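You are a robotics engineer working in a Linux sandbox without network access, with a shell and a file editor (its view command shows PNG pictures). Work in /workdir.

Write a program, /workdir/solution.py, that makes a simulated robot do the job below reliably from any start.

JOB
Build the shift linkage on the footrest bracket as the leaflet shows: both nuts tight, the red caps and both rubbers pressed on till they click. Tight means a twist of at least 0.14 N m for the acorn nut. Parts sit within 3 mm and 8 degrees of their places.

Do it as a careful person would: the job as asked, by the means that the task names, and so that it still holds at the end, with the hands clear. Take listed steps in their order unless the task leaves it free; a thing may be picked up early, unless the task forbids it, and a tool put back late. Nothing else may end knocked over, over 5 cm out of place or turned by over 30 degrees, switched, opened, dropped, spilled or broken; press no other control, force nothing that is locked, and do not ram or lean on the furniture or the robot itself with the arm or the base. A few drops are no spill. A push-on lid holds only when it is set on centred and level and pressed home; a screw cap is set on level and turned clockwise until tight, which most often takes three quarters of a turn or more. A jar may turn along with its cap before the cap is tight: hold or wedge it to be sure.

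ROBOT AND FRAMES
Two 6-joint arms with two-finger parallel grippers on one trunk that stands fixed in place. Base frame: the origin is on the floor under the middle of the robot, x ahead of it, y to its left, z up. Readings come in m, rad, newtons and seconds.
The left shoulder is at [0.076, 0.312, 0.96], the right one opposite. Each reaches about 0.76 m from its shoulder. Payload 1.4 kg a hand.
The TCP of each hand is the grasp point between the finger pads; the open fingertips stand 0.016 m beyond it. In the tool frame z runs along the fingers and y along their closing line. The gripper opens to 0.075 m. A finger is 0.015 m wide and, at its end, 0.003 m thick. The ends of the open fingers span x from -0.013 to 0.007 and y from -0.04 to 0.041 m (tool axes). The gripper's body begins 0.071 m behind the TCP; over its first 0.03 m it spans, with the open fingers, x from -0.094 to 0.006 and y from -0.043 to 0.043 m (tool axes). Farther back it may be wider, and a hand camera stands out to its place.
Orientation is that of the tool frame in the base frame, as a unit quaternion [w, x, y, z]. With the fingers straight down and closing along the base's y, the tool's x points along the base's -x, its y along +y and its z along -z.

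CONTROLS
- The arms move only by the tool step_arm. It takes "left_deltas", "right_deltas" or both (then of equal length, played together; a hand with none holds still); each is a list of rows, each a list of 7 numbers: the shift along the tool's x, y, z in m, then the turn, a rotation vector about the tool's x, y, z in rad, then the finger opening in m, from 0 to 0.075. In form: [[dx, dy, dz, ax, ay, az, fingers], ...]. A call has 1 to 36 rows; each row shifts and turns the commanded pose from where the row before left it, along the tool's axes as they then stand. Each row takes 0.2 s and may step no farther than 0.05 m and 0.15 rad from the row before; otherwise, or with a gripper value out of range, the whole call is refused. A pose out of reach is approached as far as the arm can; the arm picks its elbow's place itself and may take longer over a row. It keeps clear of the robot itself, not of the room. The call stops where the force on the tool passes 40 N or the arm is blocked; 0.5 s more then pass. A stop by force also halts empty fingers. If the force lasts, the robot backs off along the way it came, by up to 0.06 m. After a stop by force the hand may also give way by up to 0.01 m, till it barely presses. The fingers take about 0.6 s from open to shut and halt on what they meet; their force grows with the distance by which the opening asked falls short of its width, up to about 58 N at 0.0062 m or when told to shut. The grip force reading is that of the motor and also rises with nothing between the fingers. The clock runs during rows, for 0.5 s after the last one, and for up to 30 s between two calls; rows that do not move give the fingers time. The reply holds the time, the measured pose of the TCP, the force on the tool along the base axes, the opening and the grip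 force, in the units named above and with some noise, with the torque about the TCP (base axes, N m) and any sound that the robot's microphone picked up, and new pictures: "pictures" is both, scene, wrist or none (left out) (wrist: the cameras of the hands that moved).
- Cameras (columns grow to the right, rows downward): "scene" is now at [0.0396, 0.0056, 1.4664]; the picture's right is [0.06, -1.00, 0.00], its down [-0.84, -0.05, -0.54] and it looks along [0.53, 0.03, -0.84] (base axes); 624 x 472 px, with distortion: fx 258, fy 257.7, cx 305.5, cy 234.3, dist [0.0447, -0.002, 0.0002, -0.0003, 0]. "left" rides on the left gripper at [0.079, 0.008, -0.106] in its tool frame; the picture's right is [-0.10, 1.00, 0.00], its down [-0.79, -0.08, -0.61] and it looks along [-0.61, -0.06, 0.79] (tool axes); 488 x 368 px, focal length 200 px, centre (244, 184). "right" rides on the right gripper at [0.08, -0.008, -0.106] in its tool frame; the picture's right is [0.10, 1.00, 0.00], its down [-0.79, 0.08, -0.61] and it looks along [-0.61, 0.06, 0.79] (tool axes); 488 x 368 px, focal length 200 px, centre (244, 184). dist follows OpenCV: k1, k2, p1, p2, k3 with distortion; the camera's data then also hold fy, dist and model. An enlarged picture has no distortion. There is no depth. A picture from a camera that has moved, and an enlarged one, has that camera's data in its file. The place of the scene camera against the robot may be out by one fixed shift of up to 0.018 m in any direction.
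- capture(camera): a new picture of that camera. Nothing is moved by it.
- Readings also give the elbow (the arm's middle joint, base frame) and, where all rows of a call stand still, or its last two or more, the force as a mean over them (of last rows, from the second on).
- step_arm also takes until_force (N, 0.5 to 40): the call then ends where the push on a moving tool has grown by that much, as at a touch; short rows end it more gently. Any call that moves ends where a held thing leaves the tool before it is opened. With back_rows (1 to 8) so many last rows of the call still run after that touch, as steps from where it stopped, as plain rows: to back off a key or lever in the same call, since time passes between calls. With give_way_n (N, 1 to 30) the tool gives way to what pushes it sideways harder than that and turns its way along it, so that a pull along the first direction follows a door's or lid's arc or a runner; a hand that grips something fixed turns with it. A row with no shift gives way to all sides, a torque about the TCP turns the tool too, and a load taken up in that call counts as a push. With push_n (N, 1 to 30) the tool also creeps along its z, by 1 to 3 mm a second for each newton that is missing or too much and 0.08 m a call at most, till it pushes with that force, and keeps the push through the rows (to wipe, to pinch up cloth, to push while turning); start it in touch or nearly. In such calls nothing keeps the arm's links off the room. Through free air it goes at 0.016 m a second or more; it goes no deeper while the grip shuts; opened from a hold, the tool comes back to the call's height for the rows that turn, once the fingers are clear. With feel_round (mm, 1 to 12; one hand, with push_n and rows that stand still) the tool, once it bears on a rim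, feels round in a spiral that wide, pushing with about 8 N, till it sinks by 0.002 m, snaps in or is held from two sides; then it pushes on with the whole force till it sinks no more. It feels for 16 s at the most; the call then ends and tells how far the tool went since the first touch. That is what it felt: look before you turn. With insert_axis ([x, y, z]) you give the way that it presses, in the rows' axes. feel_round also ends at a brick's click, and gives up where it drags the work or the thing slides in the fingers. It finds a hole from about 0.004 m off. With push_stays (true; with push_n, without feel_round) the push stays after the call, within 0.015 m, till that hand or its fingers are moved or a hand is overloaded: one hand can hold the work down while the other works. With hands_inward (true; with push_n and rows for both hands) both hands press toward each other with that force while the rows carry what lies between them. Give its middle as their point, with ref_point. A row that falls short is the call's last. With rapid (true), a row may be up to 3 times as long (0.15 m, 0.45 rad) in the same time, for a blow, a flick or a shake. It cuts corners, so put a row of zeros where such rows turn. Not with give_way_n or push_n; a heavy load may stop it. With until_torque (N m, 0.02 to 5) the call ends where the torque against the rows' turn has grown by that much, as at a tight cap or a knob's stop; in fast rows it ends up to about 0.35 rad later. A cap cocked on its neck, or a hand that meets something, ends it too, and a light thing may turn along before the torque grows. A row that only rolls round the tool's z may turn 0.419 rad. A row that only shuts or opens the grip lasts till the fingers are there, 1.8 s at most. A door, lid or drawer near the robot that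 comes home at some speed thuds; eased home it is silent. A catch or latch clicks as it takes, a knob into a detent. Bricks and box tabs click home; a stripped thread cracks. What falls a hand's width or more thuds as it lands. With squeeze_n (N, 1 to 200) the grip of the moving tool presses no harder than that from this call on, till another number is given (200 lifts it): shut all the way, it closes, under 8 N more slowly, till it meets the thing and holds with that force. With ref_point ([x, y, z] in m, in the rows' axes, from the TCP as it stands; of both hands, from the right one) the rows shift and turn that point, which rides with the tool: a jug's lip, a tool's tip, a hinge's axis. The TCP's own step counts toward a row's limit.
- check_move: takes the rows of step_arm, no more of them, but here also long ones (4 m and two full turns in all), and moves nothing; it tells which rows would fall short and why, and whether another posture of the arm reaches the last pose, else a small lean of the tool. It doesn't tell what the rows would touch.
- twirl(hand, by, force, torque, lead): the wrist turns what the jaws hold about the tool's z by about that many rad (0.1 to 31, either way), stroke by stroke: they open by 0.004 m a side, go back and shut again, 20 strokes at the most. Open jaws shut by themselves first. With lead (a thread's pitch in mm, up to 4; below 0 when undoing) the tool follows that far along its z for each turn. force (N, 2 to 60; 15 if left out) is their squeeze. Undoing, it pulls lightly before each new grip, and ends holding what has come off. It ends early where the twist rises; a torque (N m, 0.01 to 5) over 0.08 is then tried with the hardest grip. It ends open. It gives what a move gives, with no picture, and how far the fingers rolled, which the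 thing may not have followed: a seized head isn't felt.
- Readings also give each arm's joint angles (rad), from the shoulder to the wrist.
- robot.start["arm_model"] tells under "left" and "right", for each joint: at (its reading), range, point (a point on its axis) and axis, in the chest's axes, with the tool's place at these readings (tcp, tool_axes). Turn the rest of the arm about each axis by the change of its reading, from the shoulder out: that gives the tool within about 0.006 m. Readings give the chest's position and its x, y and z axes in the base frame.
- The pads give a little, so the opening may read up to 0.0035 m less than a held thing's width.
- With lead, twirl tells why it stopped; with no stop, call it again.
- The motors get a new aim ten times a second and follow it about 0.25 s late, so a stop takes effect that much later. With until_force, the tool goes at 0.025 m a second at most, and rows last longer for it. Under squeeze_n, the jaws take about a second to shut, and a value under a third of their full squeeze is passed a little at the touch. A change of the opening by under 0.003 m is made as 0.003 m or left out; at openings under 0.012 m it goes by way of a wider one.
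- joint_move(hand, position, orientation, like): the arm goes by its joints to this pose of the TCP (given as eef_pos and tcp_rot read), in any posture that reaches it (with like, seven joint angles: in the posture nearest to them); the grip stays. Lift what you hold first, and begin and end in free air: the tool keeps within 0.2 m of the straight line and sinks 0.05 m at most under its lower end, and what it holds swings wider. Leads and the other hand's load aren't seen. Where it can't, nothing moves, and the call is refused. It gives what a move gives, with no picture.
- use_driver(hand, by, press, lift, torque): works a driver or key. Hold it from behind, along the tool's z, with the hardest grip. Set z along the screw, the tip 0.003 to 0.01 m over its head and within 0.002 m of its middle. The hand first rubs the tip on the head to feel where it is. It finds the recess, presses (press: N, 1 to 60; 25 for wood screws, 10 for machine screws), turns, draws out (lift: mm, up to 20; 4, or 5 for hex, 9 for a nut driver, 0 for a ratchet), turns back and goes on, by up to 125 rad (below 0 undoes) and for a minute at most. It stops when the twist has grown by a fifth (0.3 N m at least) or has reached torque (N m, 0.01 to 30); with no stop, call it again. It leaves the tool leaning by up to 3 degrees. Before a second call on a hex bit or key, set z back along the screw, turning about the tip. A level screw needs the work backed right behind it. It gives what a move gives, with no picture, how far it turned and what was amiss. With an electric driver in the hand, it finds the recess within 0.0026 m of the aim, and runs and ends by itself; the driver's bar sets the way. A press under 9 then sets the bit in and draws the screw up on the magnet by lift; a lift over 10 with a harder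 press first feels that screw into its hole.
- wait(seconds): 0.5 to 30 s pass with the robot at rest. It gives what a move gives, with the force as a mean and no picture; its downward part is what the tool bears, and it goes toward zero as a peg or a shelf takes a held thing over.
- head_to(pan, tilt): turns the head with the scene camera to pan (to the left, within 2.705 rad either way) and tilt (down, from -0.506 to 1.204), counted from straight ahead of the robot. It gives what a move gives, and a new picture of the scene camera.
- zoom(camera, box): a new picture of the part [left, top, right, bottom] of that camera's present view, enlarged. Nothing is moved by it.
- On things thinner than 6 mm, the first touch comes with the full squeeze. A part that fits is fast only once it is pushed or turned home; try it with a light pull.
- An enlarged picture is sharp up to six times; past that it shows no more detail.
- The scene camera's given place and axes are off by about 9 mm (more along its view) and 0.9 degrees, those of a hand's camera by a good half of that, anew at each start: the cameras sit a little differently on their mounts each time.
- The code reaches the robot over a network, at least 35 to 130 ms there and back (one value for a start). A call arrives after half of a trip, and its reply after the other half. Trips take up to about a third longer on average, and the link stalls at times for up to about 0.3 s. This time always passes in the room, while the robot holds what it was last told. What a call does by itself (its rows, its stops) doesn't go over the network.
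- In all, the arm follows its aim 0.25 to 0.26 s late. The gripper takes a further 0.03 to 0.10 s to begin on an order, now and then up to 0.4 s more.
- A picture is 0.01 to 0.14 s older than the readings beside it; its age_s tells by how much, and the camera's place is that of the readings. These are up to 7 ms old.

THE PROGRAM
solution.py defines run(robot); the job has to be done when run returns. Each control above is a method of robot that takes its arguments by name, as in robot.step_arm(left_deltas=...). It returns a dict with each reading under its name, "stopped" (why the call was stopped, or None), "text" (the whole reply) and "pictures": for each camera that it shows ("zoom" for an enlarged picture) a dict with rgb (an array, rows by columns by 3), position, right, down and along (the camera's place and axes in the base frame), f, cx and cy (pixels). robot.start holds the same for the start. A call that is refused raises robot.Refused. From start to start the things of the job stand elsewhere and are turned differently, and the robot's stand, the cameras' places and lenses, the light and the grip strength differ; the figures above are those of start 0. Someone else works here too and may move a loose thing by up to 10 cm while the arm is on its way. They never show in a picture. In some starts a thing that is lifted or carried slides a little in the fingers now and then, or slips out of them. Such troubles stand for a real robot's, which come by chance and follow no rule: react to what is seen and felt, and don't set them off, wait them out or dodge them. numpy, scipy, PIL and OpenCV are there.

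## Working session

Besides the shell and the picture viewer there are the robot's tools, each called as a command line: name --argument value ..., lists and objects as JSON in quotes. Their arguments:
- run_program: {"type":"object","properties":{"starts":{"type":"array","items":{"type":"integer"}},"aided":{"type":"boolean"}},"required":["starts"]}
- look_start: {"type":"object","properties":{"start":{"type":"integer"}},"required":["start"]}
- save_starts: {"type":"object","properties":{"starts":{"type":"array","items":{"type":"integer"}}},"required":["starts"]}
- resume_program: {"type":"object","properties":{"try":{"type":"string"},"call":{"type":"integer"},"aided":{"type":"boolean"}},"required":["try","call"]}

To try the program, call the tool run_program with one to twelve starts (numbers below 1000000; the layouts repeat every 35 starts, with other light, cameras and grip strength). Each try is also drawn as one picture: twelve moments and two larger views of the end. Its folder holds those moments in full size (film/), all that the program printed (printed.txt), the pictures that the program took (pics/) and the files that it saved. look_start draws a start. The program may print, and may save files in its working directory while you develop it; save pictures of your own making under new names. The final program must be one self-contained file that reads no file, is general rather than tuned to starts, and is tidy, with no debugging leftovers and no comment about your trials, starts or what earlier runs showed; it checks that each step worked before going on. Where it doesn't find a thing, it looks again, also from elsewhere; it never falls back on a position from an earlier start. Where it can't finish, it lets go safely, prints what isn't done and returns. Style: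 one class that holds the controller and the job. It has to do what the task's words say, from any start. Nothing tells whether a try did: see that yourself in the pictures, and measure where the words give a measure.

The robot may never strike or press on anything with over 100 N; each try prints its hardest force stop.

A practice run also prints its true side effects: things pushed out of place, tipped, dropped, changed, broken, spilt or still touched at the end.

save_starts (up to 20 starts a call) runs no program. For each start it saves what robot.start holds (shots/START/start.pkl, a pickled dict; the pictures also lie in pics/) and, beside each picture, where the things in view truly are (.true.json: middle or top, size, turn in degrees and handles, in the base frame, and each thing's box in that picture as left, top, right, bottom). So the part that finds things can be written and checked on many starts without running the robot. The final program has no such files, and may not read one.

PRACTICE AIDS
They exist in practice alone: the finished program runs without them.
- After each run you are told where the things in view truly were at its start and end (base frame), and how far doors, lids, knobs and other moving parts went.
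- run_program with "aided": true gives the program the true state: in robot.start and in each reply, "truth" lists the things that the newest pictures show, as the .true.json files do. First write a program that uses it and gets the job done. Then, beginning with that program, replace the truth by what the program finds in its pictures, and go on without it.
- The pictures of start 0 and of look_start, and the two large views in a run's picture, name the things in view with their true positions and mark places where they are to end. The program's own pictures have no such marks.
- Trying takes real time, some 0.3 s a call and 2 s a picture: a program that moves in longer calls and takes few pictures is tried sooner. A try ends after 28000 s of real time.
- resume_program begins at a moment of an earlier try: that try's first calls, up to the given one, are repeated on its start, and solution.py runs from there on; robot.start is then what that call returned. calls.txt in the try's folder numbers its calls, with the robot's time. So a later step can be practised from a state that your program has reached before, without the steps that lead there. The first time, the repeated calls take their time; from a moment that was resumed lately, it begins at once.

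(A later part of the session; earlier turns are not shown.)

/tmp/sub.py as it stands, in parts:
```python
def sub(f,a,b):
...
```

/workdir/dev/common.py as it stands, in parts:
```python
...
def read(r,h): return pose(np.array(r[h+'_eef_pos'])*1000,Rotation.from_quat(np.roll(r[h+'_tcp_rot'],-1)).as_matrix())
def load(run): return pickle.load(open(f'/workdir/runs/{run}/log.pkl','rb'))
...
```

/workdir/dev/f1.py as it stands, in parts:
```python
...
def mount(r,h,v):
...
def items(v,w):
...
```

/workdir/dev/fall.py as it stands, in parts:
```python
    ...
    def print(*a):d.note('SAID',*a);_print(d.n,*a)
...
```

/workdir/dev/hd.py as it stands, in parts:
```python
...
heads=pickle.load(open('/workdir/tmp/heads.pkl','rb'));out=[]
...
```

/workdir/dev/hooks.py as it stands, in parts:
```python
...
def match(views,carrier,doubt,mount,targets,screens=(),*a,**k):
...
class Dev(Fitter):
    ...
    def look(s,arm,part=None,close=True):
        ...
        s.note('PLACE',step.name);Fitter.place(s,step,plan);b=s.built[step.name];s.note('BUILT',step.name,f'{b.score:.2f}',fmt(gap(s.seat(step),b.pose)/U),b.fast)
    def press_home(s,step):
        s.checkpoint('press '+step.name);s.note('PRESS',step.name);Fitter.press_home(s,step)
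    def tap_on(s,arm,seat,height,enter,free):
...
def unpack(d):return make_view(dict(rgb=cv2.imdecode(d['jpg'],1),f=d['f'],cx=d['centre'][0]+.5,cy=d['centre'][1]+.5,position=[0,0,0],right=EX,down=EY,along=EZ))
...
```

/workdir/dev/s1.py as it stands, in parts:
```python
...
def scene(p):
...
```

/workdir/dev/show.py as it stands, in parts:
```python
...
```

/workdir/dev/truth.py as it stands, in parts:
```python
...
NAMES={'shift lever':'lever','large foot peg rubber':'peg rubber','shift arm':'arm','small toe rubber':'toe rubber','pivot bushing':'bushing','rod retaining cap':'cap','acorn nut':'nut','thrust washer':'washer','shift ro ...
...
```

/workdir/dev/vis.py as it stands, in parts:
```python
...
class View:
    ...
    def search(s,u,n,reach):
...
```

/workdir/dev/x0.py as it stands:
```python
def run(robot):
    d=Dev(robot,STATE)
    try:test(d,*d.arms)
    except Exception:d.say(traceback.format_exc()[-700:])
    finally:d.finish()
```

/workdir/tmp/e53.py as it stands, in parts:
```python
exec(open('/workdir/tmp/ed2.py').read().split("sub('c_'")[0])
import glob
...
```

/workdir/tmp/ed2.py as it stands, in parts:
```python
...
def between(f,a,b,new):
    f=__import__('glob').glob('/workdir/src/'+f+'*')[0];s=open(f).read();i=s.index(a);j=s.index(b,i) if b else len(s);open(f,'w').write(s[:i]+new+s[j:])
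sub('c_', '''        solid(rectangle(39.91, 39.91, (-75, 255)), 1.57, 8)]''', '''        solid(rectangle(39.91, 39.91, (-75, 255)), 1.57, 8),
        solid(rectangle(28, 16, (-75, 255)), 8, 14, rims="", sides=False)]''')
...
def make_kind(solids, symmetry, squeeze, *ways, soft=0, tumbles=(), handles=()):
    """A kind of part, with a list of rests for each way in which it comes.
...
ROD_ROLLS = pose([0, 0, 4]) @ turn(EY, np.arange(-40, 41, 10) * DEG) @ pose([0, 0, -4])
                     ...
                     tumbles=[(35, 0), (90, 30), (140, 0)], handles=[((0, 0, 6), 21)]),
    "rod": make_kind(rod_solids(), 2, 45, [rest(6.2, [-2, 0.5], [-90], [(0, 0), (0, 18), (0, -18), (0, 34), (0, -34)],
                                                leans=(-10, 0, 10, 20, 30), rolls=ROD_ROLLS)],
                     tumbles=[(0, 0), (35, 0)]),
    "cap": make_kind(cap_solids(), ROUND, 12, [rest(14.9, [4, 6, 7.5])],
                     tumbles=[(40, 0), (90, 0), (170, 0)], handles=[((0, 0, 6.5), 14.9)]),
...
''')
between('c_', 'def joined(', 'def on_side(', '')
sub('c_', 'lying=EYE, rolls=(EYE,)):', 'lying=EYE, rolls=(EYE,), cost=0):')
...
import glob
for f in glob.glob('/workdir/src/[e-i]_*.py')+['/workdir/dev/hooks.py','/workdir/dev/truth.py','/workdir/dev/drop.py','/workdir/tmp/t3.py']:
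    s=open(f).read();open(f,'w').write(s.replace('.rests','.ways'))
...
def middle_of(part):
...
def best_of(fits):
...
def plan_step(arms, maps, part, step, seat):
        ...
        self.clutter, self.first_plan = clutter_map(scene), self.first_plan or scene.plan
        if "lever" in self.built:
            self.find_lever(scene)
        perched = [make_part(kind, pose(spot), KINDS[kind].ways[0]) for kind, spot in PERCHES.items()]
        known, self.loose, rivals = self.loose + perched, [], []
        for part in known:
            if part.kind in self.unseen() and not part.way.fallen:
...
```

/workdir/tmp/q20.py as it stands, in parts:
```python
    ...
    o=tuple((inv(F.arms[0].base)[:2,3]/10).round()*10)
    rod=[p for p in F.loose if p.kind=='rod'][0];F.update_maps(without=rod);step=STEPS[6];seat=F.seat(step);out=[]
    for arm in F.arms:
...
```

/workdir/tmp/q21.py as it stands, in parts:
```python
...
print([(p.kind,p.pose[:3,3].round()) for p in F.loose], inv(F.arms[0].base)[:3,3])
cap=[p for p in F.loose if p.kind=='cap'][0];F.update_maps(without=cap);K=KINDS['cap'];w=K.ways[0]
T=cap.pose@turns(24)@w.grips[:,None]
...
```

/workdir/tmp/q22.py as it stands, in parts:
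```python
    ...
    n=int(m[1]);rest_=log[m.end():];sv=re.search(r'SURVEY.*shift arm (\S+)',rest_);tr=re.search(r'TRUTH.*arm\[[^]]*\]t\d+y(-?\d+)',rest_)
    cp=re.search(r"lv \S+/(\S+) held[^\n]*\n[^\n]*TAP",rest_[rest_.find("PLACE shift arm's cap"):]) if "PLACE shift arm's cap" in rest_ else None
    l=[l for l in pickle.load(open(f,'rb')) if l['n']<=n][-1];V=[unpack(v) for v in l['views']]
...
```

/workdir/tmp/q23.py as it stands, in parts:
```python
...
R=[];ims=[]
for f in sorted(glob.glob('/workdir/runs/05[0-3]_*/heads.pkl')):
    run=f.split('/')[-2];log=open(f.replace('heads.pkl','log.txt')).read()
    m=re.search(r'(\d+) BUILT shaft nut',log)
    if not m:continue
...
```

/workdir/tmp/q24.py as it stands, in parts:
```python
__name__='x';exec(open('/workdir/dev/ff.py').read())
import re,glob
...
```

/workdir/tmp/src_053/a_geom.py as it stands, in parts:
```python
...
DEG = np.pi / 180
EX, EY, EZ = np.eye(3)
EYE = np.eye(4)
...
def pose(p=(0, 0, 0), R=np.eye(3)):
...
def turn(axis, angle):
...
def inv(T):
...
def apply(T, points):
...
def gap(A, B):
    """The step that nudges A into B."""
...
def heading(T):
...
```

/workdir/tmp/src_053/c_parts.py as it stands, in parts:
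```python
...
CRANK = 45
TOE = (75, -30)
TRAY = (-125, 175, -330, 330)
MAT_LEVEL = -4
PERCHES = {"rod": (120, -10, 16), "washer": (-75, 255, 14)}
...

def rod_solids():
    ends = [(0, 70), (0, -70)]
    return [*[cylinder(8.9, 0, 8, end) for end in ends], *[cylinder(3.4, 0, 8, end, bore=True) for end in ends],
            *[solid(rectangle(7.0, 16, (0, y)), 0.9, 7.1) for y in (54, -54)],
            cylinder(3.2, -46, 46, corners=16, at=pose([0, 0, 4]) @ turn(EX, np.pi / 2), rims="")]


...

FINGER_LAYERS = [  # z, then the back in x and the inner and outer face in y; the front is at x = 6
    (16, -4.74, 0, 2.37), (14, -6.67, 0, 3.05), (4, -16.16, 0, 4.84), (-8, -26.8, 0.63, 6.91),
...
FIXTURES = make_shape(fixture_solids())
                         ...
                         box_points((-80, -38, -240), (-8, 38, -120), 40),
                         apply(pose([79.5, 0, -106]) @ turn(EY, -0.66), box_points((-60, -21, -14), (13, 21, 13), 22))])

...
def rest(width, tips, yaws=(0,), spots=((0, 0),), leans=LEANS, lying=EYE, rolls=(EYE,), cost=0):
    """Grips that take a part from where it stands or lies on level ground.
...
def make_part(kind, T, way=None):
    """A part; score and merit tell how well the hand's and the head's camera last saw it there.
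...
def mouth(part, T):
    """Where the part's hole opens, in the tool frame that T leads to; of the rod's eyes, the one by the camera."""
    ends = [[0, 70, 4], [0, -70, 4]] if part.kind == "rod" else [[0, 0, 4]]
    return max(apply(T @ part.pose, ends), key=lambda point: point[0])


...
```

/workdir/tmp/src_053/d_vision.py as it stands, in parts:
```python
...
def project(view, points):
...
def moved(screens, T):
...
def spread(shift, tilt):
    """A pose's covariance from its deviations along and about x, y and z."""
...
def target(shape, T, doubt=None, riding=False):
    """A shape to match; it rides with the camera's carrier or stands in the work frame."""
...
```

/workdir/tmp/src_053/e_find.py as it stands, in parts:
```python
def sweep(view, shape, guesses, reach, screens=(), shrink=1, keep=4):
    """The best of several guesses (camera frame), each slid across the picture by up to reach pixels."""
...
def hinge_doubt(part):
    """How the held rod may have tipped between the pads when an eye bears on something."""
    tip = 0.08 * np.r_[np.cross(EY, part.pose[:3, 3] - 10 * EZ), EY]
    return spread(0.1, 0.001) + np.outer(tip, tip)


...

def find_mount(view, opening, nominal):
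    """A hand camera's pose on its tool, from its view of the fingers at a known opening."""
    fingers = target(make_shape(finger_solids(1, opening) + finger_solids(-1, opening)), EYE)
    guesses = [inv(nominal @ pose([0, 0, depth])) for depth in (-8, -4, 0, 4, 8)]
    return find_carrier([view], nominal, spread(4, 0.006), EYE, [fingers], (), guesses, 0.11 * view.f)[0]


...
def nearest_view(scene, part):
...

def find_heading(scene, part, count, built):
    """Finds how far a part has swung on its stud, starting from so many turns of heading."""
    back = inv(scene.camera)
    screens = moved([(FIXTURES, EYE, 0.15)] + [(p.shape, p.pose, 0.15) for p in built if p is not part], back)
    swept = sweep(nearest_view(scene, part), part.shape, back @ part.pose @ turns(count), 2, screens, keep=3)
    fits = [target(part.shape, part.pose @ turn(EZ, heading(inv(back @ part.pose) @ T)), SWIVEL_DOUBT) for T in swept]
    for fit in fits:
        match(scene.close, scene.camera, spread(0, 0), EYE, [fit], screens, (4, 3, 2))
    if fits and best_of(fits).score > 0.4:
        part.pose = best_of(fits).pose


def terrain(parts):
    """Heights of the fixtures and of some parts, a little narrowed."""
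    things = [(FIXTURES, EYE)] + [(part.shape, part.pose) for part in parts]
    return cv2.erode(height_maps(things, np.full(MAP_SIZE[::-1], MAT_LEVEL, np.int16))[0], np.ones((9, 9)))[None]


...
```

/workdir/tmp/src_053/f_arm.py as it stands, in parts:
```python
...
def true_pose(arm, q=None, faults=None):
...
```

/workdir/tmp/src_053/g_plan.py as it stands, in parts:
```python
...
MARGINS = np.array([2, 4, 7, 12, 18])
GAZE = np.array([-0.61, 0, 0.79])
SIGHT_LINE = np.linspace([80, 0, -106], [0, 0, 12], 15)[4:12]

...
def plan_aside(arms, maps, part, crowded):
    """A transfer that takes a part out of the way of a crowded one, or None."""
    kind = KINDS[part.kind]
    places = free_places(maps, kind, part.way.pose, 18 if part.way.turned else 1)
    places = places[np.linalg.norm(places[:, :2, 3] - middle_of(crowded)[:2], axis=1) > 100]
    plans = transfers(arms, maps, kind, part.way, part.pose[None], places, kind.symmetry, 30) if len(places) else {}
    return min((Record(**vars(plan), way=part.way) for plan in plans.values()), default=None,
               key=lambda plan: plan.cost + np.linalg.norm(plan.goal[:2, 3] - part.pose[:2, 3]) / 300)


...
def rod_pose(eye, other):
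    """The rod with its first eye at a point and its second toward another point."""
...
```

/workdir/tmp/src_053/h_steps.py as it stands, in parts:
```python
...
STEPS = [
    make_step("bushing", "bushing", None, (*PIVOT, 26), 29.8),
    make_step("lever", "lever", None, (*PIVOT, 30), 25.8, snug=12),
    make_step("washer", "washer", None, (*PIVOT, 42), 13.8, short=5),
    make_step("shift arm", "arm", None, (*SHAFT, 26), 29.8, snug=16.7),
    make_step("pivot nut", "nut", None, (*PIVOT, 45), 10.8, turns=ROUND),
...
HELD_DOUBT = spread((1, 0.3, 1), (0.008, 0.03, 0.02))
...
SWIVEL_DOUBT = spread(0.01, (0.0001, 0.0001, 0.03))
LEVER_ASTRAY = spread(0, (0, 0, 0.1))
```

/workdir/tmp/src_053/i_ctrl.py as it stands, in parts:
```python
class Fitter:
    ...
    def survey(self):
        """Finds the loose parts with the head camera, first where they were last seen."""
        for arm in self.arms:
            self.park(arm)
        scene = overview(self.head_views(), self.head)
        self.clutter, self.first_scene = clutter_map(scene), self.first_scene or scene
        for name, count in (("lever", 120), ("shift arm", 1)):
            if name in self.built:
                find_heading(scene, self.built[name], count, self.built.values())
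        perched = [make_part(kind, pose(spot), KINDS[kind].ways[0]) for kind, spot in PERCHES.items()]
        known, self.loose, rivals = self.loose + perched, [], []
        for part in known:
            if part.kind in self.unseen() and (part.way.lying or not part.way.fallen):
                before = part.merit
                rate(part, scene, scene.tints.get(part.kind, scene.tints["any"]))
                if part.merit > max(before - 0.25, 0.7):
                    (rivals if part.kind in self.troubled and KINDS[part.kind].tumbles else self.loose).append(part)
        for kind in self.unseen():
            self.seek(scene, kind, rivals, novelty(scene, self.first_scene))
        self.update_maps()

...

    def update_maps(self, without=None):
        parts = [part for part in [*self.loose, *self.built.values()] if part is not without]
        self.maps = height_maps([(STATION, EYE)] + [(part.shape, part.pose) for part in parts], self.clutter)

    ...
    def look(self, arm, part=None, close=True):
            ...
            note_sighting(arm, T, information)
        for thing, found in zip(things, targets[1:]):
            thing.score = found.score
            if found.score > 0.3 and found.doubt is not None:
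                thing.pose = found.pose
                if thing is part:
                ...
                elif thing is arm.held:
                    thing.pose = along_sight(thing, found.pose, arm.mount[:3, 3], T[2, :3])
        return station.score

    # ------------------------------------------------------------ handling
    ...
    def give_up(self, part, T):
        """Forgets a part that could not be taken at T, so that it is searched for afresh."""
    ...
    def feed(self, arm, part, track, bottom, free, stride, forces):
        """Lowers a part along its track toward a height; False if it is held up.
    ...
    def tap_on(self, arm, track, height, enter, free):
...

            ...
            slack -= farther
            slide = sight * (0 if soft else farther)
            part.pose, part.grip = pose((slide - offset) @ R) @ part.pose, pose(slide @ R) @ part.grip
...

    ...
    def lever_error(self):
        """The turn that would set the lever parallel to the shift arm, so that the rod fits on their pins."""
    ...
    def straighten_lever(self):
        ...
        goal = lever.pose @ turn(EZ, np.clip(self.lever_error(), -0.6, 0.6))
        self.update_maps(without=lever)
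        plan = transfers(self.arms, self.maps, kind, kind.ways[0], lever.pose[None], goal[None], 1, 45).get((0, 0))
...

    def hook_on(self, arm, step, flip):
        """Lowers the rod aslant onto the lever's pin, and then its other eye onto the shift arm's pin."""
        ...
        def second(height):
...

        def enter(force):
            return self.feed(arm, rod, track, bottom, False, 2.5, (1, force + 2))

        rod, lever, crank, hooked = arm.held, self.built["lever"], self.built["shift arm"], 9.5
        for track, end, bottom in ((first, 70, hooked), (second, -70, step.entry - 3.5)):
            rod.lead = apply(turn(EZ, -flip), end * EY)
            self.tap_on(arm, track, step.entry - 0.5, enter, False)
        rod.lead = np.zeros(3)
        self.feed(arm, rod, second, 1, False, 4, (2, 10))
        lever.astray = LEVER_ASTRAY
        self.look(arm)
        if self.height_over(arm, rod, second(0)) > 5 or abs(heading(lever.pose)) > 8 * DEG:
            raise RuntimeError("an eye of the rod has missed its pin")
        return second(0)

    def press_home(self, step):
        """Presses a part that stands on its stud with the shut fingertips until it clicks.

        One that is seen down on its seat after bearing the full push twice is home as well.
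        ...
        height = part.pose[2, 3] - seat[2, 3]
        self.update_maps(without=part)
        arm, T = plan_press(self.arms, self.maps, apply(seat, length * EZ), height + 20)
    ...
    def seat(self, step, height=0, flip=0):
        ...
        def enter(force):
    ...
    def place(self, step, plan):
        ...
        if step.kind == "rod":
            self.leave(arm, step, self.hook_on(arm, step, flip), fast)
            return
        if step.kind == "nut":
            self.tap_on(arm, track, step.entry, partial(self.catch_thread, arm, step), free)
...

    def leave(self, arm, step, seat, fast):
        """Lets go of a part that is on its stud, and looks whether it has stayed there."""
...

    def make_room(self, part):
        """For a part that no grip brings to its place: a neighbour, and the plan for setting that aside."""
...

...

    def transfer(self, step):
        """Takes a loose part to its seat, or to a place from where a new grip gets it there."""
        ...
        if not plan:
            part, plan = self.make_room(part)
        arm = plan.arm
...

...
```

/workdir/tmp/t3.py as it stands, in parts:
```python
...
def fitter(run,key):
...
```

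```bash
cd /workdir; cat > tmp/ed60.py <<'E'
exec(open('/workdir/tmp/ed2.py').read().split("sub('c_'")[0])
between('e_','def find_heading(','def terrain(','''def built_fits(scene, part, guesses, doubt, built):
    """Fits of a part on the bracket to the close views, of the guesses that look best."""
    back = inv(scene.camera)
    screens = moved([(FIXTURES, EYE, 0.15)] + [(p.shape, p.pose, 0.15) for p in built if p is not part], back)
    view = nearest_view(scene, part)
    swept = np.array(sweep(view, part.shape, back @ guesses, 2, screens, keep=6)).reshape(-1, 4, 4)
    fits = [target(part.shape, guesses[np.linalg.norm(gap(guesses, T)[:, 3:], axis=1).argmin()], doubt)
            for T in scene.camera @ swept]
    for fit in fits:
        match(scene.close, scene.camera, spread(0, 0), EYE, [fit], screens, (4, 3, 2))
    return fits


def find_heading(scene, part, angles, built):
    """Finds how far a part has swung on its stud, starting from some turns about it."""
    fits = built_fits(scene, part, part.pose @ turn(EZ, angles), HEADING_DOUBT, built)
    if fits and best_of(fits).score > 0.4:
        part.pose = part.pose @ turn(EZ, heading(inv(part.pose) @ best_of(fits).pose))


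''')
sub('i_','''        for name, count in (("lever", 120), ("shift arm", 1)):
            if name in self.built:
                find_heading(scene, self.built[name], count, self.built.values())
''','''        for name, angles in (("lever", np.arange(0, 360, 3)), ("shift arm", np.arange(-6, 7, 1.5))):
            if name in self.built:
                find_heading(scene, self.built[name], angles * DEG, self.built.values())
''')
sub('h_','LEVER_ASTRAY =','HEADING_DOUBT = spread((1, 1, 0.01), (0.0001, 0.0001, 0.03))\nLEVER_ASTRAY =')
sub('e_','return spread(0.1, 0.001) + np.outer(tip, tip)','return spread((0.1, 0.01, 0.1), (0.001, 0.001, 0.0001)) + np.outer(tip, tip)')
sub('e_','def find_mount(','''def between_pads(rod):
    """The held rod's pose, swung about the eye by the camera till its shiny shaft runs midway between the pads."""
    eye, axis = mouth(rod, EYE), rod.pose[:3, 1]
    return pose(eye) @ turn(EZ, eye[1] / eye[0] - axis[1] / axis[0]) @ pose(-eye) @ rod.pose


def find_mount(''')
sub('i_','''arm.mount[:3, 3], T[2, :3])
''','''arm.mount[:3, 3], T[2, :3])
                    thing.pose = between_pads(thing) if thing.kind == "rod" else thing.pose
''')
sub('i_','slide = sight * (0 if soft else farther)','slide = sight * (0 if soft or part.kind == "rod" else farther)')
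between('i_','        def enter(force):\n            return self.feed(arm, rod','    def press_home(','''        def enter(force):
            return self.feed(arm, rod, track, hooked, False, 2.5, (1, force + 2))

        rod, lever, crank, hooked = arm.held, self.built["lever"], self.built["shift arm"], 9.5
        for track, end in ((first, 70), (second, -70)):
            rod.lead = apply(turn(EZ, -flip), end * EY)
            self.tap_on(arm, track, step.entry - 0.5, enter, False)
        rod.lead = np.zeros(3)
        self.feed(arm, rod, second, 1, False, 4, (2, 10))
        seat, lever.astray, rod.doubt = second(0), LEVER_ASTRAY, HELD_DOUBT
        self.look(arm)
        ends = apply(true_pose(arm) @ rod.pose, ROD_ENDS) - apply(seat, ROD_ENDS)
        swung = lever.score > 0.3 and abs(self.lever_error()) > 8 * DEG
        if swung or (abs(ends) > (6, 6, 9)).any() or ends[:, 2].mean() > 5:
            raise RuntimeError("an eye of the rod has missed its pin")
        return seat

''')
sub('c_','''def rod_solids():
    ends = [(0, 70), (0, -70)]
''','''def rod_solids():
    ends = ROD_ENDS[:, :2]
''')
sub('c_','TOE = (75, -30)\n','TOE = (75, -30)\nROD_ENDS = np.array([[0, 70, 0], [0, -70, 0]])\n')
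sub('c_','''    ends = [[0, 70, 4], [0, -70, 4]] if part.kind == "rod" else [[0, 0, 4]]
    return max(apply(T @ part.pose, ends), key=lambda point: point[0])''','''    ends = ROD_ENDS if part.kind == "rod" else np.zeros((1, 3))
    return max(apply(T @ part.pose, ends + 4 * EZ), key=lambda point: point[0])''')
sub('g_','GAZE = np.array([-0.61, 0, 0.79])\nSIGHT_LINE = np.linspace([80, 0, -106], [0, 0, 12], 15)[4:12]','SIGHT_LINE = np.linspace(LENS, [0, 0, 12], 15)[4:12]')
sub('c_','FINGER_LAYERS = [','LENS, GAZE = np.array([79.5, 0, -106]), np.array([-0.61, 0, 0.79])\nFINGER_LAYERS = [')
sub('c_','apply(pose([79.5, 0, -106]) @ turn','apply(pose(LENS) @ turn')
sub('c_','''def on_side(''','''def eye_in_view(way):
    """Makes those grips of the rod dearer that leave an eye at the upper edge of the hand's picture, or beyond."""
    sights = apply(inv(way.grips), ROD_ENDS + 4 * EZ) - LENS
    upward = np.arctan2(sights[..., 0], sights[..., 2]).max(1) - np.arctan2(GAZE[0], GAZE[2])
    way.costs = way.costs + np.interp(upward / DEG, (37, 42, 45, 47), (0, 0.7, 1.5, 8))
    return way


def on_side(''')
sub('c_','''    "rod": make_kind(rod_solids(), 2, 45, [rest(6.2, [-2, 0.5], [-90], [(0, 0), (0, 18), (0, -18), (0, 34), (0, -34)],
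                                                leans=(-10, 0, 10, 20, 30), rolls=ROD_ROLLS)],
''','''    "rod": make_kind(rod_solids(), 2, 45,
                     [eye_in_view(rest(6.2, [-2, 0.5], [-90], [(0, y) for y in (0, 9, -9, 18, -18, 34, -34)],
                                       leans=(-10, 0, 10, 20, 30), rolls=ROD_ROLLS))],
''')
between('i_','    def make_room(','    def transfer(','''    def make_room(self, part, step, seat):
        """For a part that no grip brings to its place: a neighbour in the way, and the plan for setting that aside."""
        def distance(other):
            return np.linalg.norm(apply(other.pose, other.shape.points) - middle_of(part), axis=1).min()

        near = [other for other in sorted(self.loose, key=distance) if other is not part and distance(other) < 150
                and other.kind not in PERCHES and not other.way.fallen]
        for removed in [[other] for other in near] + [near[k:] for k in range(len(near) - 1)]:
            self.update_maps(part, *removed)
            if plan_step(self.arms, self.maps, part, step, seat):
                self.update_maps(removed[0])
                plan = plan_aside(self.arms, self.maps, removed[0], part)
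                if plan:
                    return removed[0], plan
        self.give_up(part, part.pose)
        raise RuntimeError(f"no grip brings the {part.kind} to its place")

''')
sub('i_','self.make_room(part)','self.make_room(part, step, seat)')
sub('i_','''    def update_maps(self, without=None):
        parts = [part for part in [*self.loose, *self.built.values()] if part is not without]''','''    def update_maps(self, without=()):
        parts = [part for part in [*self.loose, *self.built.values()] if all(part is not other for other in without)]''')
sub('i_','self.update_maps(part, *removed)','self.update_maps(without=[part, *removed])')
sub('i_','self.update_maps(removed[0])','self.update_maps(without=removed[:1])')
sub('i_','self.update_maps(without=lever)','self.update_maps(without=[lever])')
import glob
f=glob.glob('/workdir/src/i_*')[0];s=open(f).read().replace('update_maps(without=part)','update_maps(without=[part])');open(f,'w').write(s)
sub('g_','axis=1) > 100]','axis=1) > 190]')
E
python3 tmp/ed60.py; grep -n "without=" src/* dev/*.py tmp/q2[01].py | cut -c1-140; sed -i 's/without=rod/without=[rod]/; s/without=cap/without=[cap]/' tmp/q20.py tmp/q21.py; sed -n 80,140p dev/hooks.py; cat dev/build.py; sed -n 1,60p src/a_geom.py
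```

```text
src/i_ctrl.py:239:    def update_maps(self, without=()):
src/i_ctrl.py:543:        self.update_maps(without=[lever])
src/i_ctrl.py:605:        self.update_maps(without=[part])
src/i_ctrl.py:705:            self.update_maps(without=[part, *removed])
src/i_ctrl.py:707:                self.update_maps(without=removed[:1])
src/i_ctrl.py:724:        self.update_maps(without=[part])
dev/drop.py:9:                d.clear_hands();d.update_maps(without=part);plan=None
dev/fall.py:12:                d.clear_hands();part=d.find(kind)[0];d.update_maps(without=part);plan=None
dev/truth.py:25:        d.update_maps(without=part);plan=plan_step(d.arms,d.maps,part,step,seat)
tmp/q20.py:9:    rod=[p for p in F.loose if p.kind=='rod'][0];F.update_maps(without=rod);step=STEPS[6];seat=F.seat(step);out=[]
tmp/q21.py:4:cap=[p for p in F.loose if p.kind=='cap'][0];F.update_maps(without=cap);K=KINDS['cap'];w=K.ways[0]
    def carry_out(s,step):
        if step.name in s.built and s.built[step.name].fast:return
        s.checkpoint(step.name);s.note('STEP',step.name,f'cpu {time.process_time():.0f} sim {s.readings["time_s"]:.0f}');Fitter.carry_out(s,step);s.finish()
    def prepare(s):
        if s.head is None:Fitter.prepare(s)
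    def survey(s):
        s.checkpoint(f'survey{s.n}');Fitter.survey(s);o=[]
        T=truth_parts(list(s.things.values()),s.S) if s.things and s.S is not None else []
        for p in s.loose:
            m=p.shape.points.mean(0);e=min([np.linalg.norm(apply(t.pose,m)-apply(p.pose,m)) for t in T if t.kind==p.kind],default=0)
            o.append(f'{p.kind[:3]} {p.merit:.2f}'+(f' t{p.trust:.2f}' if p.way.lying else f' F{np.arccos(p.pose[2,2])/DEG:.0f}' if p.way.fallen else '')+(f'({e:.0f}mm)' if e>3 else ''))
        s.note('SURVEY',*o,*[f'{k} {heading(s.built[k].pose)/DEG:.1f}' for k in('lever','shift arm') if k in s.built])
        if s.things and s.S is not None:s.note('TRUTH',*[f"{NAMES[t['name']][:3]}{fmt(np.array(t['centre'])*1000-s.S)}t{t['tilt']:.0f}"+(f"y{t['yaw']+90:.0f}" if NAMES[t['name']] in('lever','arm') else '') for t in s.things.values() if t['name'] in NAMES and (abs(t['centre'][0]*1000-s.S[0])<75 and abs(t['centre'][1]*1000-s.S[1])<140 or t['tilt']>3 and 'rubber' not in t['name'])])
    def finish(s):
        open('log.txt','w').write('\n'.join(s.lines)+'\n');pickle.dump(s.looks,open('looks.pkl','wb'));pickle.dump(s.checks,open('checks.pkl','wb'));pickle.dump(s.heads,open('heads.pkl','wb'))
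def pack(v):return dict(jpg=cv2.imencode('.jpg',v.rgb,[cv2.IMWRITE_JPEG_QUALITY,96,cv2.IMWRITE_JPEG_SAMPLING_FACTOR,cv2.IMWRITE_JPEG_SAMPLING_FACTOR_444])[1],f=v.f,centre=v.centre)
def unpack(d):return make_view(dict(rgb=cv2.imdecode(d['jpg'],1),f=d['f'],cx=d['centre'][0]+.5,cy=d['centre'][1]+.5,position=[0,0,0],right=EX,down=EY,along=EZ))
def station_of(r):
    for t in r['truth']:
        if t['name']=='washer rest':return np.array(t['centre'])*1000-[-75,255,7]
    for t in r['truth']:
        if t['name']=='shift rod':return np.array(t['centre'])*1000-[120,-10,20]
import sys,glob,pickle,base64,zlib
s='\n\n\n'.join(open(f).read().strip('\n') for f in sorted(glob.glob('/workdir/src/*.py')))+'\n'
if len(sys.argv)>1:
    s+='\n\n'+open('/workdir/dev/hooks.py').read()+open('/workdir/dev/truth.py').read()
    st=None
    if len(sys.argv)>3:
        n,b=pickle.load(open(glob.glob(f'/workdir/runs/{sys.argv[2]}*/checks.pkl')[0],'rb'))[sys.argv[3]];b.get('first') or b.update(first=pickle.load(open(glob.glob(f'/workdir/runs/{sys.argv[2]}*/heads.pkl')[0],'rb'))[1]);b=pickle.dumps(b);st=base64.b64encode(zlib.compress(b)).decode();print('call',n)
    s+=f'STATE={st!r}\n'+open(f'/workdir/dev/{sys.argv[1]}.py').read()
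    if 'def run(' not in open(f'/workdir/dev/{sys.argv[1]}.py').read():s+=open('/workdir/dev/x0.py').read()
open('/workdir/solution.py','w').write(s)
"""Builds the shift linkage on the footrest bracket with two arms and three cameras.

Lengths are in mm and angles in rad. Poses are 4 x 4 matrices in the work frame, which has its
origin on the tray floor under the middle of the bracket, y along the bracket and z up.
"""
import re
from functools import partial
from itertools import product
from types import SimpleNamespace as Record

import cv2
import numpy as np
from scipy.spatial.transform import Rotation

DEG = np.pi / 180
EX, EY, EZ = np.eye(3)
EYE = np.eye(4)
HANDS = ("left", "right")


# ---------------------------------------------------------------- rigid motions

def unit(v):
    return v / np.maximum(np.linalg.norm(v, axis=-1, keepdims=True), 1e-12)


def rot(vector):
    vector = np.array(vector, float)
    return Rotation.from_rotvec(vector.reshape(-1, 3)).as_matrix().reshape(*vector.shape, 3)


def rotvec(R):
    return Rotation.from_matrix(np.array(R).reshape(-1, 3, 3)).as_rotvec().reshape(R.shape[:-1])


def pose(p=(0, 0, 0), R=np.eye(3)):
    p = np.asarray(p, float)
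    T = np.zeros((*np.broadcast_shapes(p.shape[:-1], R.shape[:-2]), 4, 4))
    T[..., :3, :3], T[..., :3, 3], T[..., 3, 3] = R, p, 1
    return T


def turn(axis, angle):
    return pose(R=rot(np.multiply.outer(angle, axis)))


def inv(T):
    R = np.swapaxes(T[..., :3, :3], -1, -2)
    return pose(-(R @ T[..., :3, 3:])[..., 0], R)


def apply(T, points):
    points = np.asarray(points, float)
    shift = T[..., :3, 3] if points.ndim == 1 else T[..., None, :3, 3]
    return points @ np.swapaxes(T[..., :3, :3], -1, -2) + shift


def nudged(T, step):
    """T shifted, and turned about its own origin, by a step along the outer axes."""
    return pose(T[..., :3, 3] + step[..., :3], rot(step[..., 3:]) @ T[..., :3, :3])
```

```bash
cd /workdir; sed -i 's/without=part)/without=[part])/' dev/drop.py dev/fall.py dev/truth.py; cat > tmp/ed61.py <<'E'
exec(open('/workdir/tmp/ed2.py').read().split("sub('c_'")[0])
between('e_','def built_fits(','def terrain(','''def screens_for(scene, part, built):
    """What may hide a part on the bracket from a scene's camera."""
    return moved([(FIXTURES, EYE, 0.15)] + [(p.shape, p.pose, 0.15) for p in built if p is not part], inv(scene.camera))


def find_heading(scene, part, angles, built):
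    """Finds how far a part has swung on its stud, starting from some turns about it."""
    def swung(T):
        return part.pose @ turn(EZ, heading(inv(part.pose) @ T))

    screens, guesses = screens_for(scene, part, built), inv(scene.camera) @ part.pose @ turn(EZ, angles)
    fits = [target(part.shape, swung(scene.camera @ T), HEADING_DOUBT)
            for T in sweep(nearest_view(scene, part), part.shape, guesses, 2, screens, keep=6)]
    for fit in fits:
        match(scene.close, scene.camera, spread(0, 0), EYE, [fit], screens, (4, 3, 2))
    if fits and best_of(fits).score > 0.4:
        part.pose = swung(best_of(fits).pose)


''')
sub('i_','[[other] for other in near] + [near[k:] for k in range(len(near) - 1)]','[[other] for other in near] + [near] * (len(near) > 1)')
E
python3 tmp/ed61.py; cat > tmp/q25.py <<'E'
__name__='x';exec(open('/workdir/dev/ff.py').read());exec(open('/workdir/tmp/t3.py').read().split('\n',1)[1])
import glob,re
for f in sorted(glob.glob('/workdir/runs/05[0-3]_*/heads.pkl')):
    run=f.split('/')[-2];log=open(f.replace('heads.pkl','log.txt')).read()
    m=re.search(r'(\d+) BUILT rod',log)
    if not m:continue
    n=int(m[1]);h=[h for h in pickle.load(open(f,'rb')) if h['n']>n][0];V=[unpack(v) for v in h['views']]
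    tr={NAMES[t['name']]:t for t in h['things'] if t['name'] in NAMES}
    sc=Record(close=V[1:],camera=h['head']);built={k:make_part(*v) for k,v in h['built'].items()}
    for name, angles in (("lever", np.arange(0, 360, 3)), ("shift arm", np.arange(-6, 7, 1.5))):find_heading(sc,built[name],angles*DEG,built.values())
    rod=built['rod'];pins=[np.r_[apply(built[k].pose,[-CRANK,0,0])[:2],42] for k in('shift arm','lever')];P=rod_pose(*pins);out=[]
    for D in (spread(.7,.005),spread(2,.03)):
        fit=target(rod.shape,P,D);match(sc.close,sc.camera,spread(0,0),EYE,[fit],screens_for(sc,rod,built.values()),(4,3,2));out+=[round(fit.score,2),(apply(fit.pose,ROD_ENDS)-apply(P,ROD_ENDS)).round(1).ravel()]
    print(run,[f"{heading(built[k].pose)/DEG:.1f}/{tr[j]['yaw']+90:.0f}" for k,j in(('lever','lever'),('shift arm','arm'))],np.array(tr['rod']['centre'])*1000-h['S'],tr['rod']['tilt'],*out)
E
OMP_NUM_THREADS=1 python3 tmp/q25.py | cut -c1-200
```

```text
050_start12 ['3.5/4', '1.8/2'] [-49. -32.  46.] 0 0.49 [ 0.2 -0.8  0.   0.6 -0.8  0.4] 0.51 [ 0.5 -0.8 -0.7  0.2 -0.8  1.2]
050_start13 ['-0.6/-1', '0.3/-1'] [-50. -29.  46.] 0 0.56 [-0.4  0.8 -0.5  0.3  0.8 -0.3] 0.51 [-0.9  0.9  0.5  1.   0.8 -1.4]
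050_start17 ['1.2/1', '1.7/2'] [-51. -31.  45.] 0 0.62 [-0.  -0.3 -0.5  0.2 -0.3 -0.5] 0.63 [-0.2 -0.3 -0.2  1.2 -0.3 -2.1]
050_start18 ['-0.7/0', '-0.9/-1'] [-50. -30.  46.] 0 0.54 [ 0.4 -0.8  0.2 -0.3 -0.8  0. ] 0.59 [ 0.4 -1.  -0.2 -1.2 -1.   2.5]
050_start19 ['-0.4/0', '-0.5/-1'] [-50. -29.  46.] 0 0.59 [-0.6 -0.4  0.1  0.8 -0.4  0.6] 0.6 [-0.8 -0.3  0.8  1.4 -0.4 -0.3]
050_start6 ['0.8/1', '1.5/2'] [-50. -32.  46.] 0 0.63 [-0.1 -0.5  0.2  0.5 -0.5  0.2] 0.62 [-1.8 -0.3  3.   1.2 -0.4 -1. ]
050_start8 ['1.5/2', '0.1/1'] [-49. -31.  46.] 0 0.68 [-0.2 -1.7  0.5  0.9 -1.7  0.9] 0.65 [-1.4 -1.7  2.6  1.  -1.7  0.8]
052_start35 ['1.7/2', '1.6/2'] [-50. -31.  46.] 0 0.61 [ 0.2 -0.6  0.3  0.6 -0.6  0.3] 0.6 [-0.2 -0.7  1.1  1.  -0.7 -0.9]
052_start36 ['0.1/0', '2.4/0'] [-50. -30.  46.] 0 0.5 [-0.4  0.7  0.3 -0.1  0.7  0.4] 0.51 [-0.8  0.7  1.3  0.2  0.7 -0. ]
052_start37 ['-1.7/-2', '-1.0/-1'] [-50. -29.  46.] 0 0.45 [-0.1 -0.4 -0.3  0.8 -0.4  0. ] 0.45 [ 0.2 -0.3 -0.6  1.2 -0.3 -0.4]
052_start38 ['0.9/1', '0.5/-1'] [-50. -30.  46.] 0 0.62 [-0.4  0.  -0.6  1.   0.   0.1] 0.64 [-0.   0.  -0.9  1.5  0.  -0.6]
052_start40 ['-1.7/-2', '-0.9/-1'] [-50. -29.  46.] 0 0.49 [-0.2 -0.2 -0.3  0.5 -0.2 -0.2] 0.49 [-0.3 -0.2  0.1  0.8 -0.2 -0.5]
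052_start42 ['1.0/1', '0.7/0'] [-50. -30.  45.] 0 0.5 [-1.1 -0.3  0.1 -0.4 -0.3  0.5] 0.51 [-1.6 -0.4  1.2 -0.2 -0.4  0.5]
052_start44 ['-1.9/-2', '-1.5/-2'] [-50. -29.  46.] 0 0.64 [-0.5 -0.4  0.2  0.8 -0.4  0.7] 0.63 [-1.9 -0.3  2.6  1.2 -0.3 -0.1]
052_start45 ['-0.8/-1', '-1.6/-1'] [-50. -30.  46.] 0 0.59 [ 0.4 -0.9 -0.2  0.1 -0.9 -0.5] 0.61 [ 0.3 -0.5  0.1  1.9 -0.5 -4.1]
052_start46 ['1.3/1', '2.8/2'] [-49. -31.  46.] 0 0.48 [ 0.3  0.5 -0.   1.1  0.5 -0.2] 0.5 [ 0.1  0.7  0.3  2.   0.7 -1.3]
053_start39 ['4.5/4', '1.5/2'] [-60. -33.  35.] 10 0.4 [-0.1  0.   0.4 -1.4  0.  -0.4] 0.39 [-1.8  0.   2.9 -1.7 -0.  -0.1]
053_start41 ['2.2/2', '0.5/1'] [-50. -31.  46.] 0 0.64 [-0.3 -1.3  0.4  0.3 -1.3  0.4] 0.63 [-2.2 -1.1  3.7  0.1 -1.1  0.6]
053_start47 ['2.2/3', '2.3/3'] [-50. -33.  46.] 0 0.49 [-0.5 -0.6 -0.1  0.  -0.6  0.4] 0.52 [-0.9 -0.8  0.6 -0.  -0.8  0.9]
053_start48 ['1.5/2', '3.4/1'] [-50. -31.  46.] 0 0.51 [-0.5  0.9  0.2  0.   0.9  0.4] 0.58 [-0.8  0.8  0.9  1.4  0.7 -2. ]
053_start49 ['-0.3/0', '-0.8/-1'] [-50. -30.  46.] 0 0.55 [ 0.1 -0.8  0.3 -0.1 -0.8  0.3] 0.62 [ 0.8 -0.9 -0.6 -0.5 -0.9  1.5]
053_start50 ['-1.2/-1', '-1.0/-1'] [-50. -29.  46.] 0 0.62 [ 0.1 -0.5 -0.4  0.3 -0.5 -0.3] 0.62 [-0.5 -0.4  0.8  1.5 -0.5 -2.5]
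053_start51 ['3.7/3', '2.9/2'] [-50. -32.  45.] 0 0.6 [ 0.4 -0.  -0.   0.  -0.  -0.3] 0.6 [ 1.  -0.  -1.3  0.2 -0.  -0.4]
053_start52 ['-0.3/0', '-0.4/0'] [-49. -30.  46.] 0 0.67 [ 0.1 -0.9  0.3  0.6 -0.9  0.5] 0.68 [ 0.8 -1.  -0.5  0.8 -1.   0. ]
053_start54 ['-0.3/0', '-0.9/0'] [-50. -29.  46.] 0 0.58 [ 0.2 -1.   0.9 -0.4 -1.   0.3] 0.59 [-1.6 -0.6  4.3  0.3 -0.7 -0.9]
```

```bash
cd /workdir; cat > tmp/ed62.py <<'E'
exec(open('/workdir/tmp/ed2.py').read().split("sub('c_'")[0])
between('e_','def screens_for(','def terrain(','''def find_heading(scene, part, angles, built):
    """Finds how far a part has swung on its stud, starting from some turns about it."""
    def swung(T):
        return part.pose @ turn(EZ, heading(inv(part.pose) @ T))

    back = inv(scene.camera)
    screens = moved([(FIXTURES, EYE, 0.15)] + [(p.shape, p.pose, 0.15) for p in built if p is not part], back)
    swept = sweep(nearest_view(scene, part), part.shape, back @ part.pose @ turn(EZ, angles), 2, screens, keep=6)
    fits = [target(part.shape, swung(scene.camera @ T), HEADING_DOUBT) for T in swept]
    for fit in fits:
        match(scene.close, scene.camera, spread(0, 0), EYE, [fit], screens, (4, 3, 2))
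    if fits and best_of(fits).score > 0.4:
        part.pose = swung(best_of(fits).pose)


''')
between('i_','        for name, angles in (("lever"','        perched = ','''        if "lever" in self.built:
            find_heading(scene, self.built["lever"], np.arange(0, 360, 3) * DEG, self.built.values())
        if "shift arm" in self.built and "rod" not in self.built:
            find_heading(scene, self.built["shift arm"], np.arange(-6, 7, 1.5) * DEG, self.built.values())
''')
sub('i_','''            self.leave(arm, step, self.hook_on(arm, step, flip), fast)
''','''            self.leave(arm, step, self.hook_on(arm, step, flip), fast)
            self.check_linkage()
''')
sub('i_','''    def press_home(self, step):''','''    def check_linkage(self):
        """With the rod on both pins, the lever stands parallel to the shift arm."""
        self.survey()
        if abs(self.lever_error()) > 8 * DEG:
            del self.built["rod"]
            raise RuntimeError("an eye of the rod is off its pin")

    def press_home(self, step):''')
E
python3 tmp/ed62.py; cat > tmp/q26.py <<'E'
__name__='x';exec(open('/workdir/dev/ff.py').read());exec(open('/workdir/tmp/t3.py').read().split('\n',1)[1])
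import glob,re
E=[]
for f in sorted(glob.glob('/workdir/runs/05[23]_*/heads.pkl')):
    run=f.split('/')[-2];log=open(f.replace('heads.pkl','log.txt')).read();o=[]
    for key in ('BUILT washer','BUILT shift arm','BUILT shaft nut'):
        m=re.search(r'(\d+) '+key,log)
        n=int(m[1]);h=[h for h in pickle.load(open(f,'rb')) if h['n']>n][0];V=[unpack(v) for v in h['views']]
        tr={NAMES[t['name']]:t for t in h['things'] if t['name'] in NAMES}
        sc=Record(close=V[1:],camera=h['head']);built={k:make_part(*v) for k,v in h['built'].items()}
        for name,j,angles in (("lever",'lever', np.arange(0, 360, 3)), ("shift arm",'arm', np.arange(-6, 7, 1.5))):
            if name in built:find_heading(sc,built[name],angles*DEG,built.values());o.append(heading(built[name].pose)/DEG-tr[j]['yaw']-90)
    print(run,np.round(o,1))
F=fitter('053_start51',"shift arm's cap");cap=[p for p in F.loose if p.kind=='cap'][0];t=time.time()
o,p=F.make_room(cap,STEPS[8],F.seat(STEPS[8]));print(o.kind,p.arm.hand,p.cost,p.goal[:3,3],time.time()-t)
o.pose=p.goal;F.update_maps(without=[cap]);p=plan_step(F.arms,F.maps,cap,STEPS[8],F.seat(STEPS[8]));print(p.arm.hand,p.cost,p.total,p.way is None)
for run in ('053_start39','053_start41','053_start50','053_start52','053_start54','052_start35','050_start19','050_start8','052_start44','053_start81','053_start49'):
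    F=fitter(run,'rod');rod=[p for p in F.loose if p.kind=='rod'][0];F.update_maps(without=[rod]);t=time.time();p=plan_step(F.arms,F.maps,rod,STEPS[6],F.seat(STEPS[6]))
    e=mouth(make_part('rod',inv(p.pick)@rod.pose),EYE);print(run,p.arm.hand,round(p.cost,2),p.way is None,e.round(),project(Record(f=200,centre=np.array([244,184])),apply(inv(p.arm.mount),e))[1].round(),f'{time.time()-t:.0f}s')
E
OMP_NUM_THREADS=1 python3 tmp/q26.py | cut -c1-200
```

```text
052_start35 [0.6 0.4 0.4 0.1 0.4]
052_start36 [ 0.1 -0.   0.2  0.4  0.2]
052_start37 [ 0.2 -0.2  0.5  0.4  0.3]
052_start38 [-1.3  0.6  0.2  0.4 -0.2]
052_start40 [0.3 0.2 0.4 0.3 0.4]
052_start42 [ 0.  -0.1  1.7 -0.1  0.7]
052_start44 [ 0.1  0.2  0.3 -0.6  0.7]
052_start45 [0.5 0.7 0.  0.4 0.4]
052_start46 [-7.6 -7.5  0.3 -0.2  0.2]
Traceback (most recent call last):
  File "/workdir/tmp/q26.py", line 8, in <module>
    n=int(m[1]);h=[h for h in pickle.load(open(f,'rb')) if h['n']>n][0];V=[unpack(v) for v in h['views']]
          ~^^^
TypeError: 'NoneType' object is not subscriptable
```

```bash
cd /workdir; grep "SURVEY\|TRUTH" runs/052_start46/log.txt | sed -n 5,12p | sed -E 's/SURVEY.*(lever.*)/\1/' | cut -c1-150; sed -i "s/^        n=int(m\[1\]);h=/        if not m:continue\n        n=int(m[1]);h=/; s/05\[23\]_/053_/" tmp/q26.py; OMP_NUM_THREADS=1 python3 tmp/q26.py | cut -c1-200
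```

```text
 127 SURVEY rod 1.07 was 1.20 cap 1.81 cap 1.79 lev 1.38 peg 1.61 t0.38 arm 1.52 toe 1.50 t0.23 nut 1.46 nut 1.34
 127 TRUTH bus[-5.0 40.0 34.0]t0
 180 SURVEY rod 1.06 was 1.19 cap 1.82 cap 1.80 peg 1.61 t0.41 arm 1.52 toe 1.48 t0.25 nut 1.45 nut 1.30 lev 1.48
 180 TRUTH bus[-5.0 40.0 34.0]t0
 252 lever -7.7
 252 TRUTH bus[-5.0 40.0 35.0]t4 lev[14.0 29.0 53.0]t13y0
 317 lever -8.5
 317 TRUTH bus[-5.0 40.0 35.0]t3 lev[13.0 28.0 53.0]t12y-1 was[-5.0 40.0 46.0]t12
053_start39 [ 0.2  0.1 -0.3 -0.2  0.2]
053_start41 [ 0.3  0.3 -0.2 -0.3  0.4]
053_start47 [-0.2 -0.2  0.1 -0.4  0.3]
053_start48 [-0.6  0.2  1.2  0.1  0.3]
053_start49 [ 0.4 -0.6  1.2 -0.   0.6]
053_start50 [ 0.4  0.6 -0.2  0.   0. ]
053_start51 [-2.8 -0.6  1.2 -0.1  0.8]
053_start52 [ 0.7  0.5  0.  -0.3  0.3]
053_start54 [ 0.2  0.2 -0.  -0.   0.2]
053_start81 [-0.5 -0.5 -0.  -0.2 -0.1]
peg rubber right 0.21717344350810378 [ -12.45 -227.16   16.3 ] 1.1302475929260254
right 2.0332584463053545 2.0332584463053545 True
053_start39 left 1.72 True [79.  0. -3.] 22.0 0s
053_start41 left 3.92 True [88.  0. -2.] 13.0 3s
053_start50 left 2.58 True [79. -0. -3.] 22.0 0s
053_start52 left 3.4 True [79.  0. -3.] 40.0 3s
053_start54 left 3.91 True [88.  0. -2.] 3.0 3s
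052_start35 left 2.54 True [79.  0. -0.] 22.0 0s
050_start19 left 3.91 True [88.  0. -2.] -4.0 3s
050_start8 left 1.66 True [79.  0. -3.] 39.0 0s
052_start44 left 2.91 True [79.  0. -3.] 65.0 0s
053_start81 left 0.79 True [60.  0. 21.] 73.0 0s
053_start49 left 0.46 True [69. -0. 23.] 60.0 0s
```

```bash
cd /workdir; cp -r src tmp/src_054; awk 'length>120' src/*.py; python3 dev/build.py r1; python3 -c "import ast;ast.parse(open('solution.py').read())"; rm -rf runs/*/pics; df -h /workdir | tail -1
```

```text
/dev/vda        252G  8.6G   73G  11% /
```

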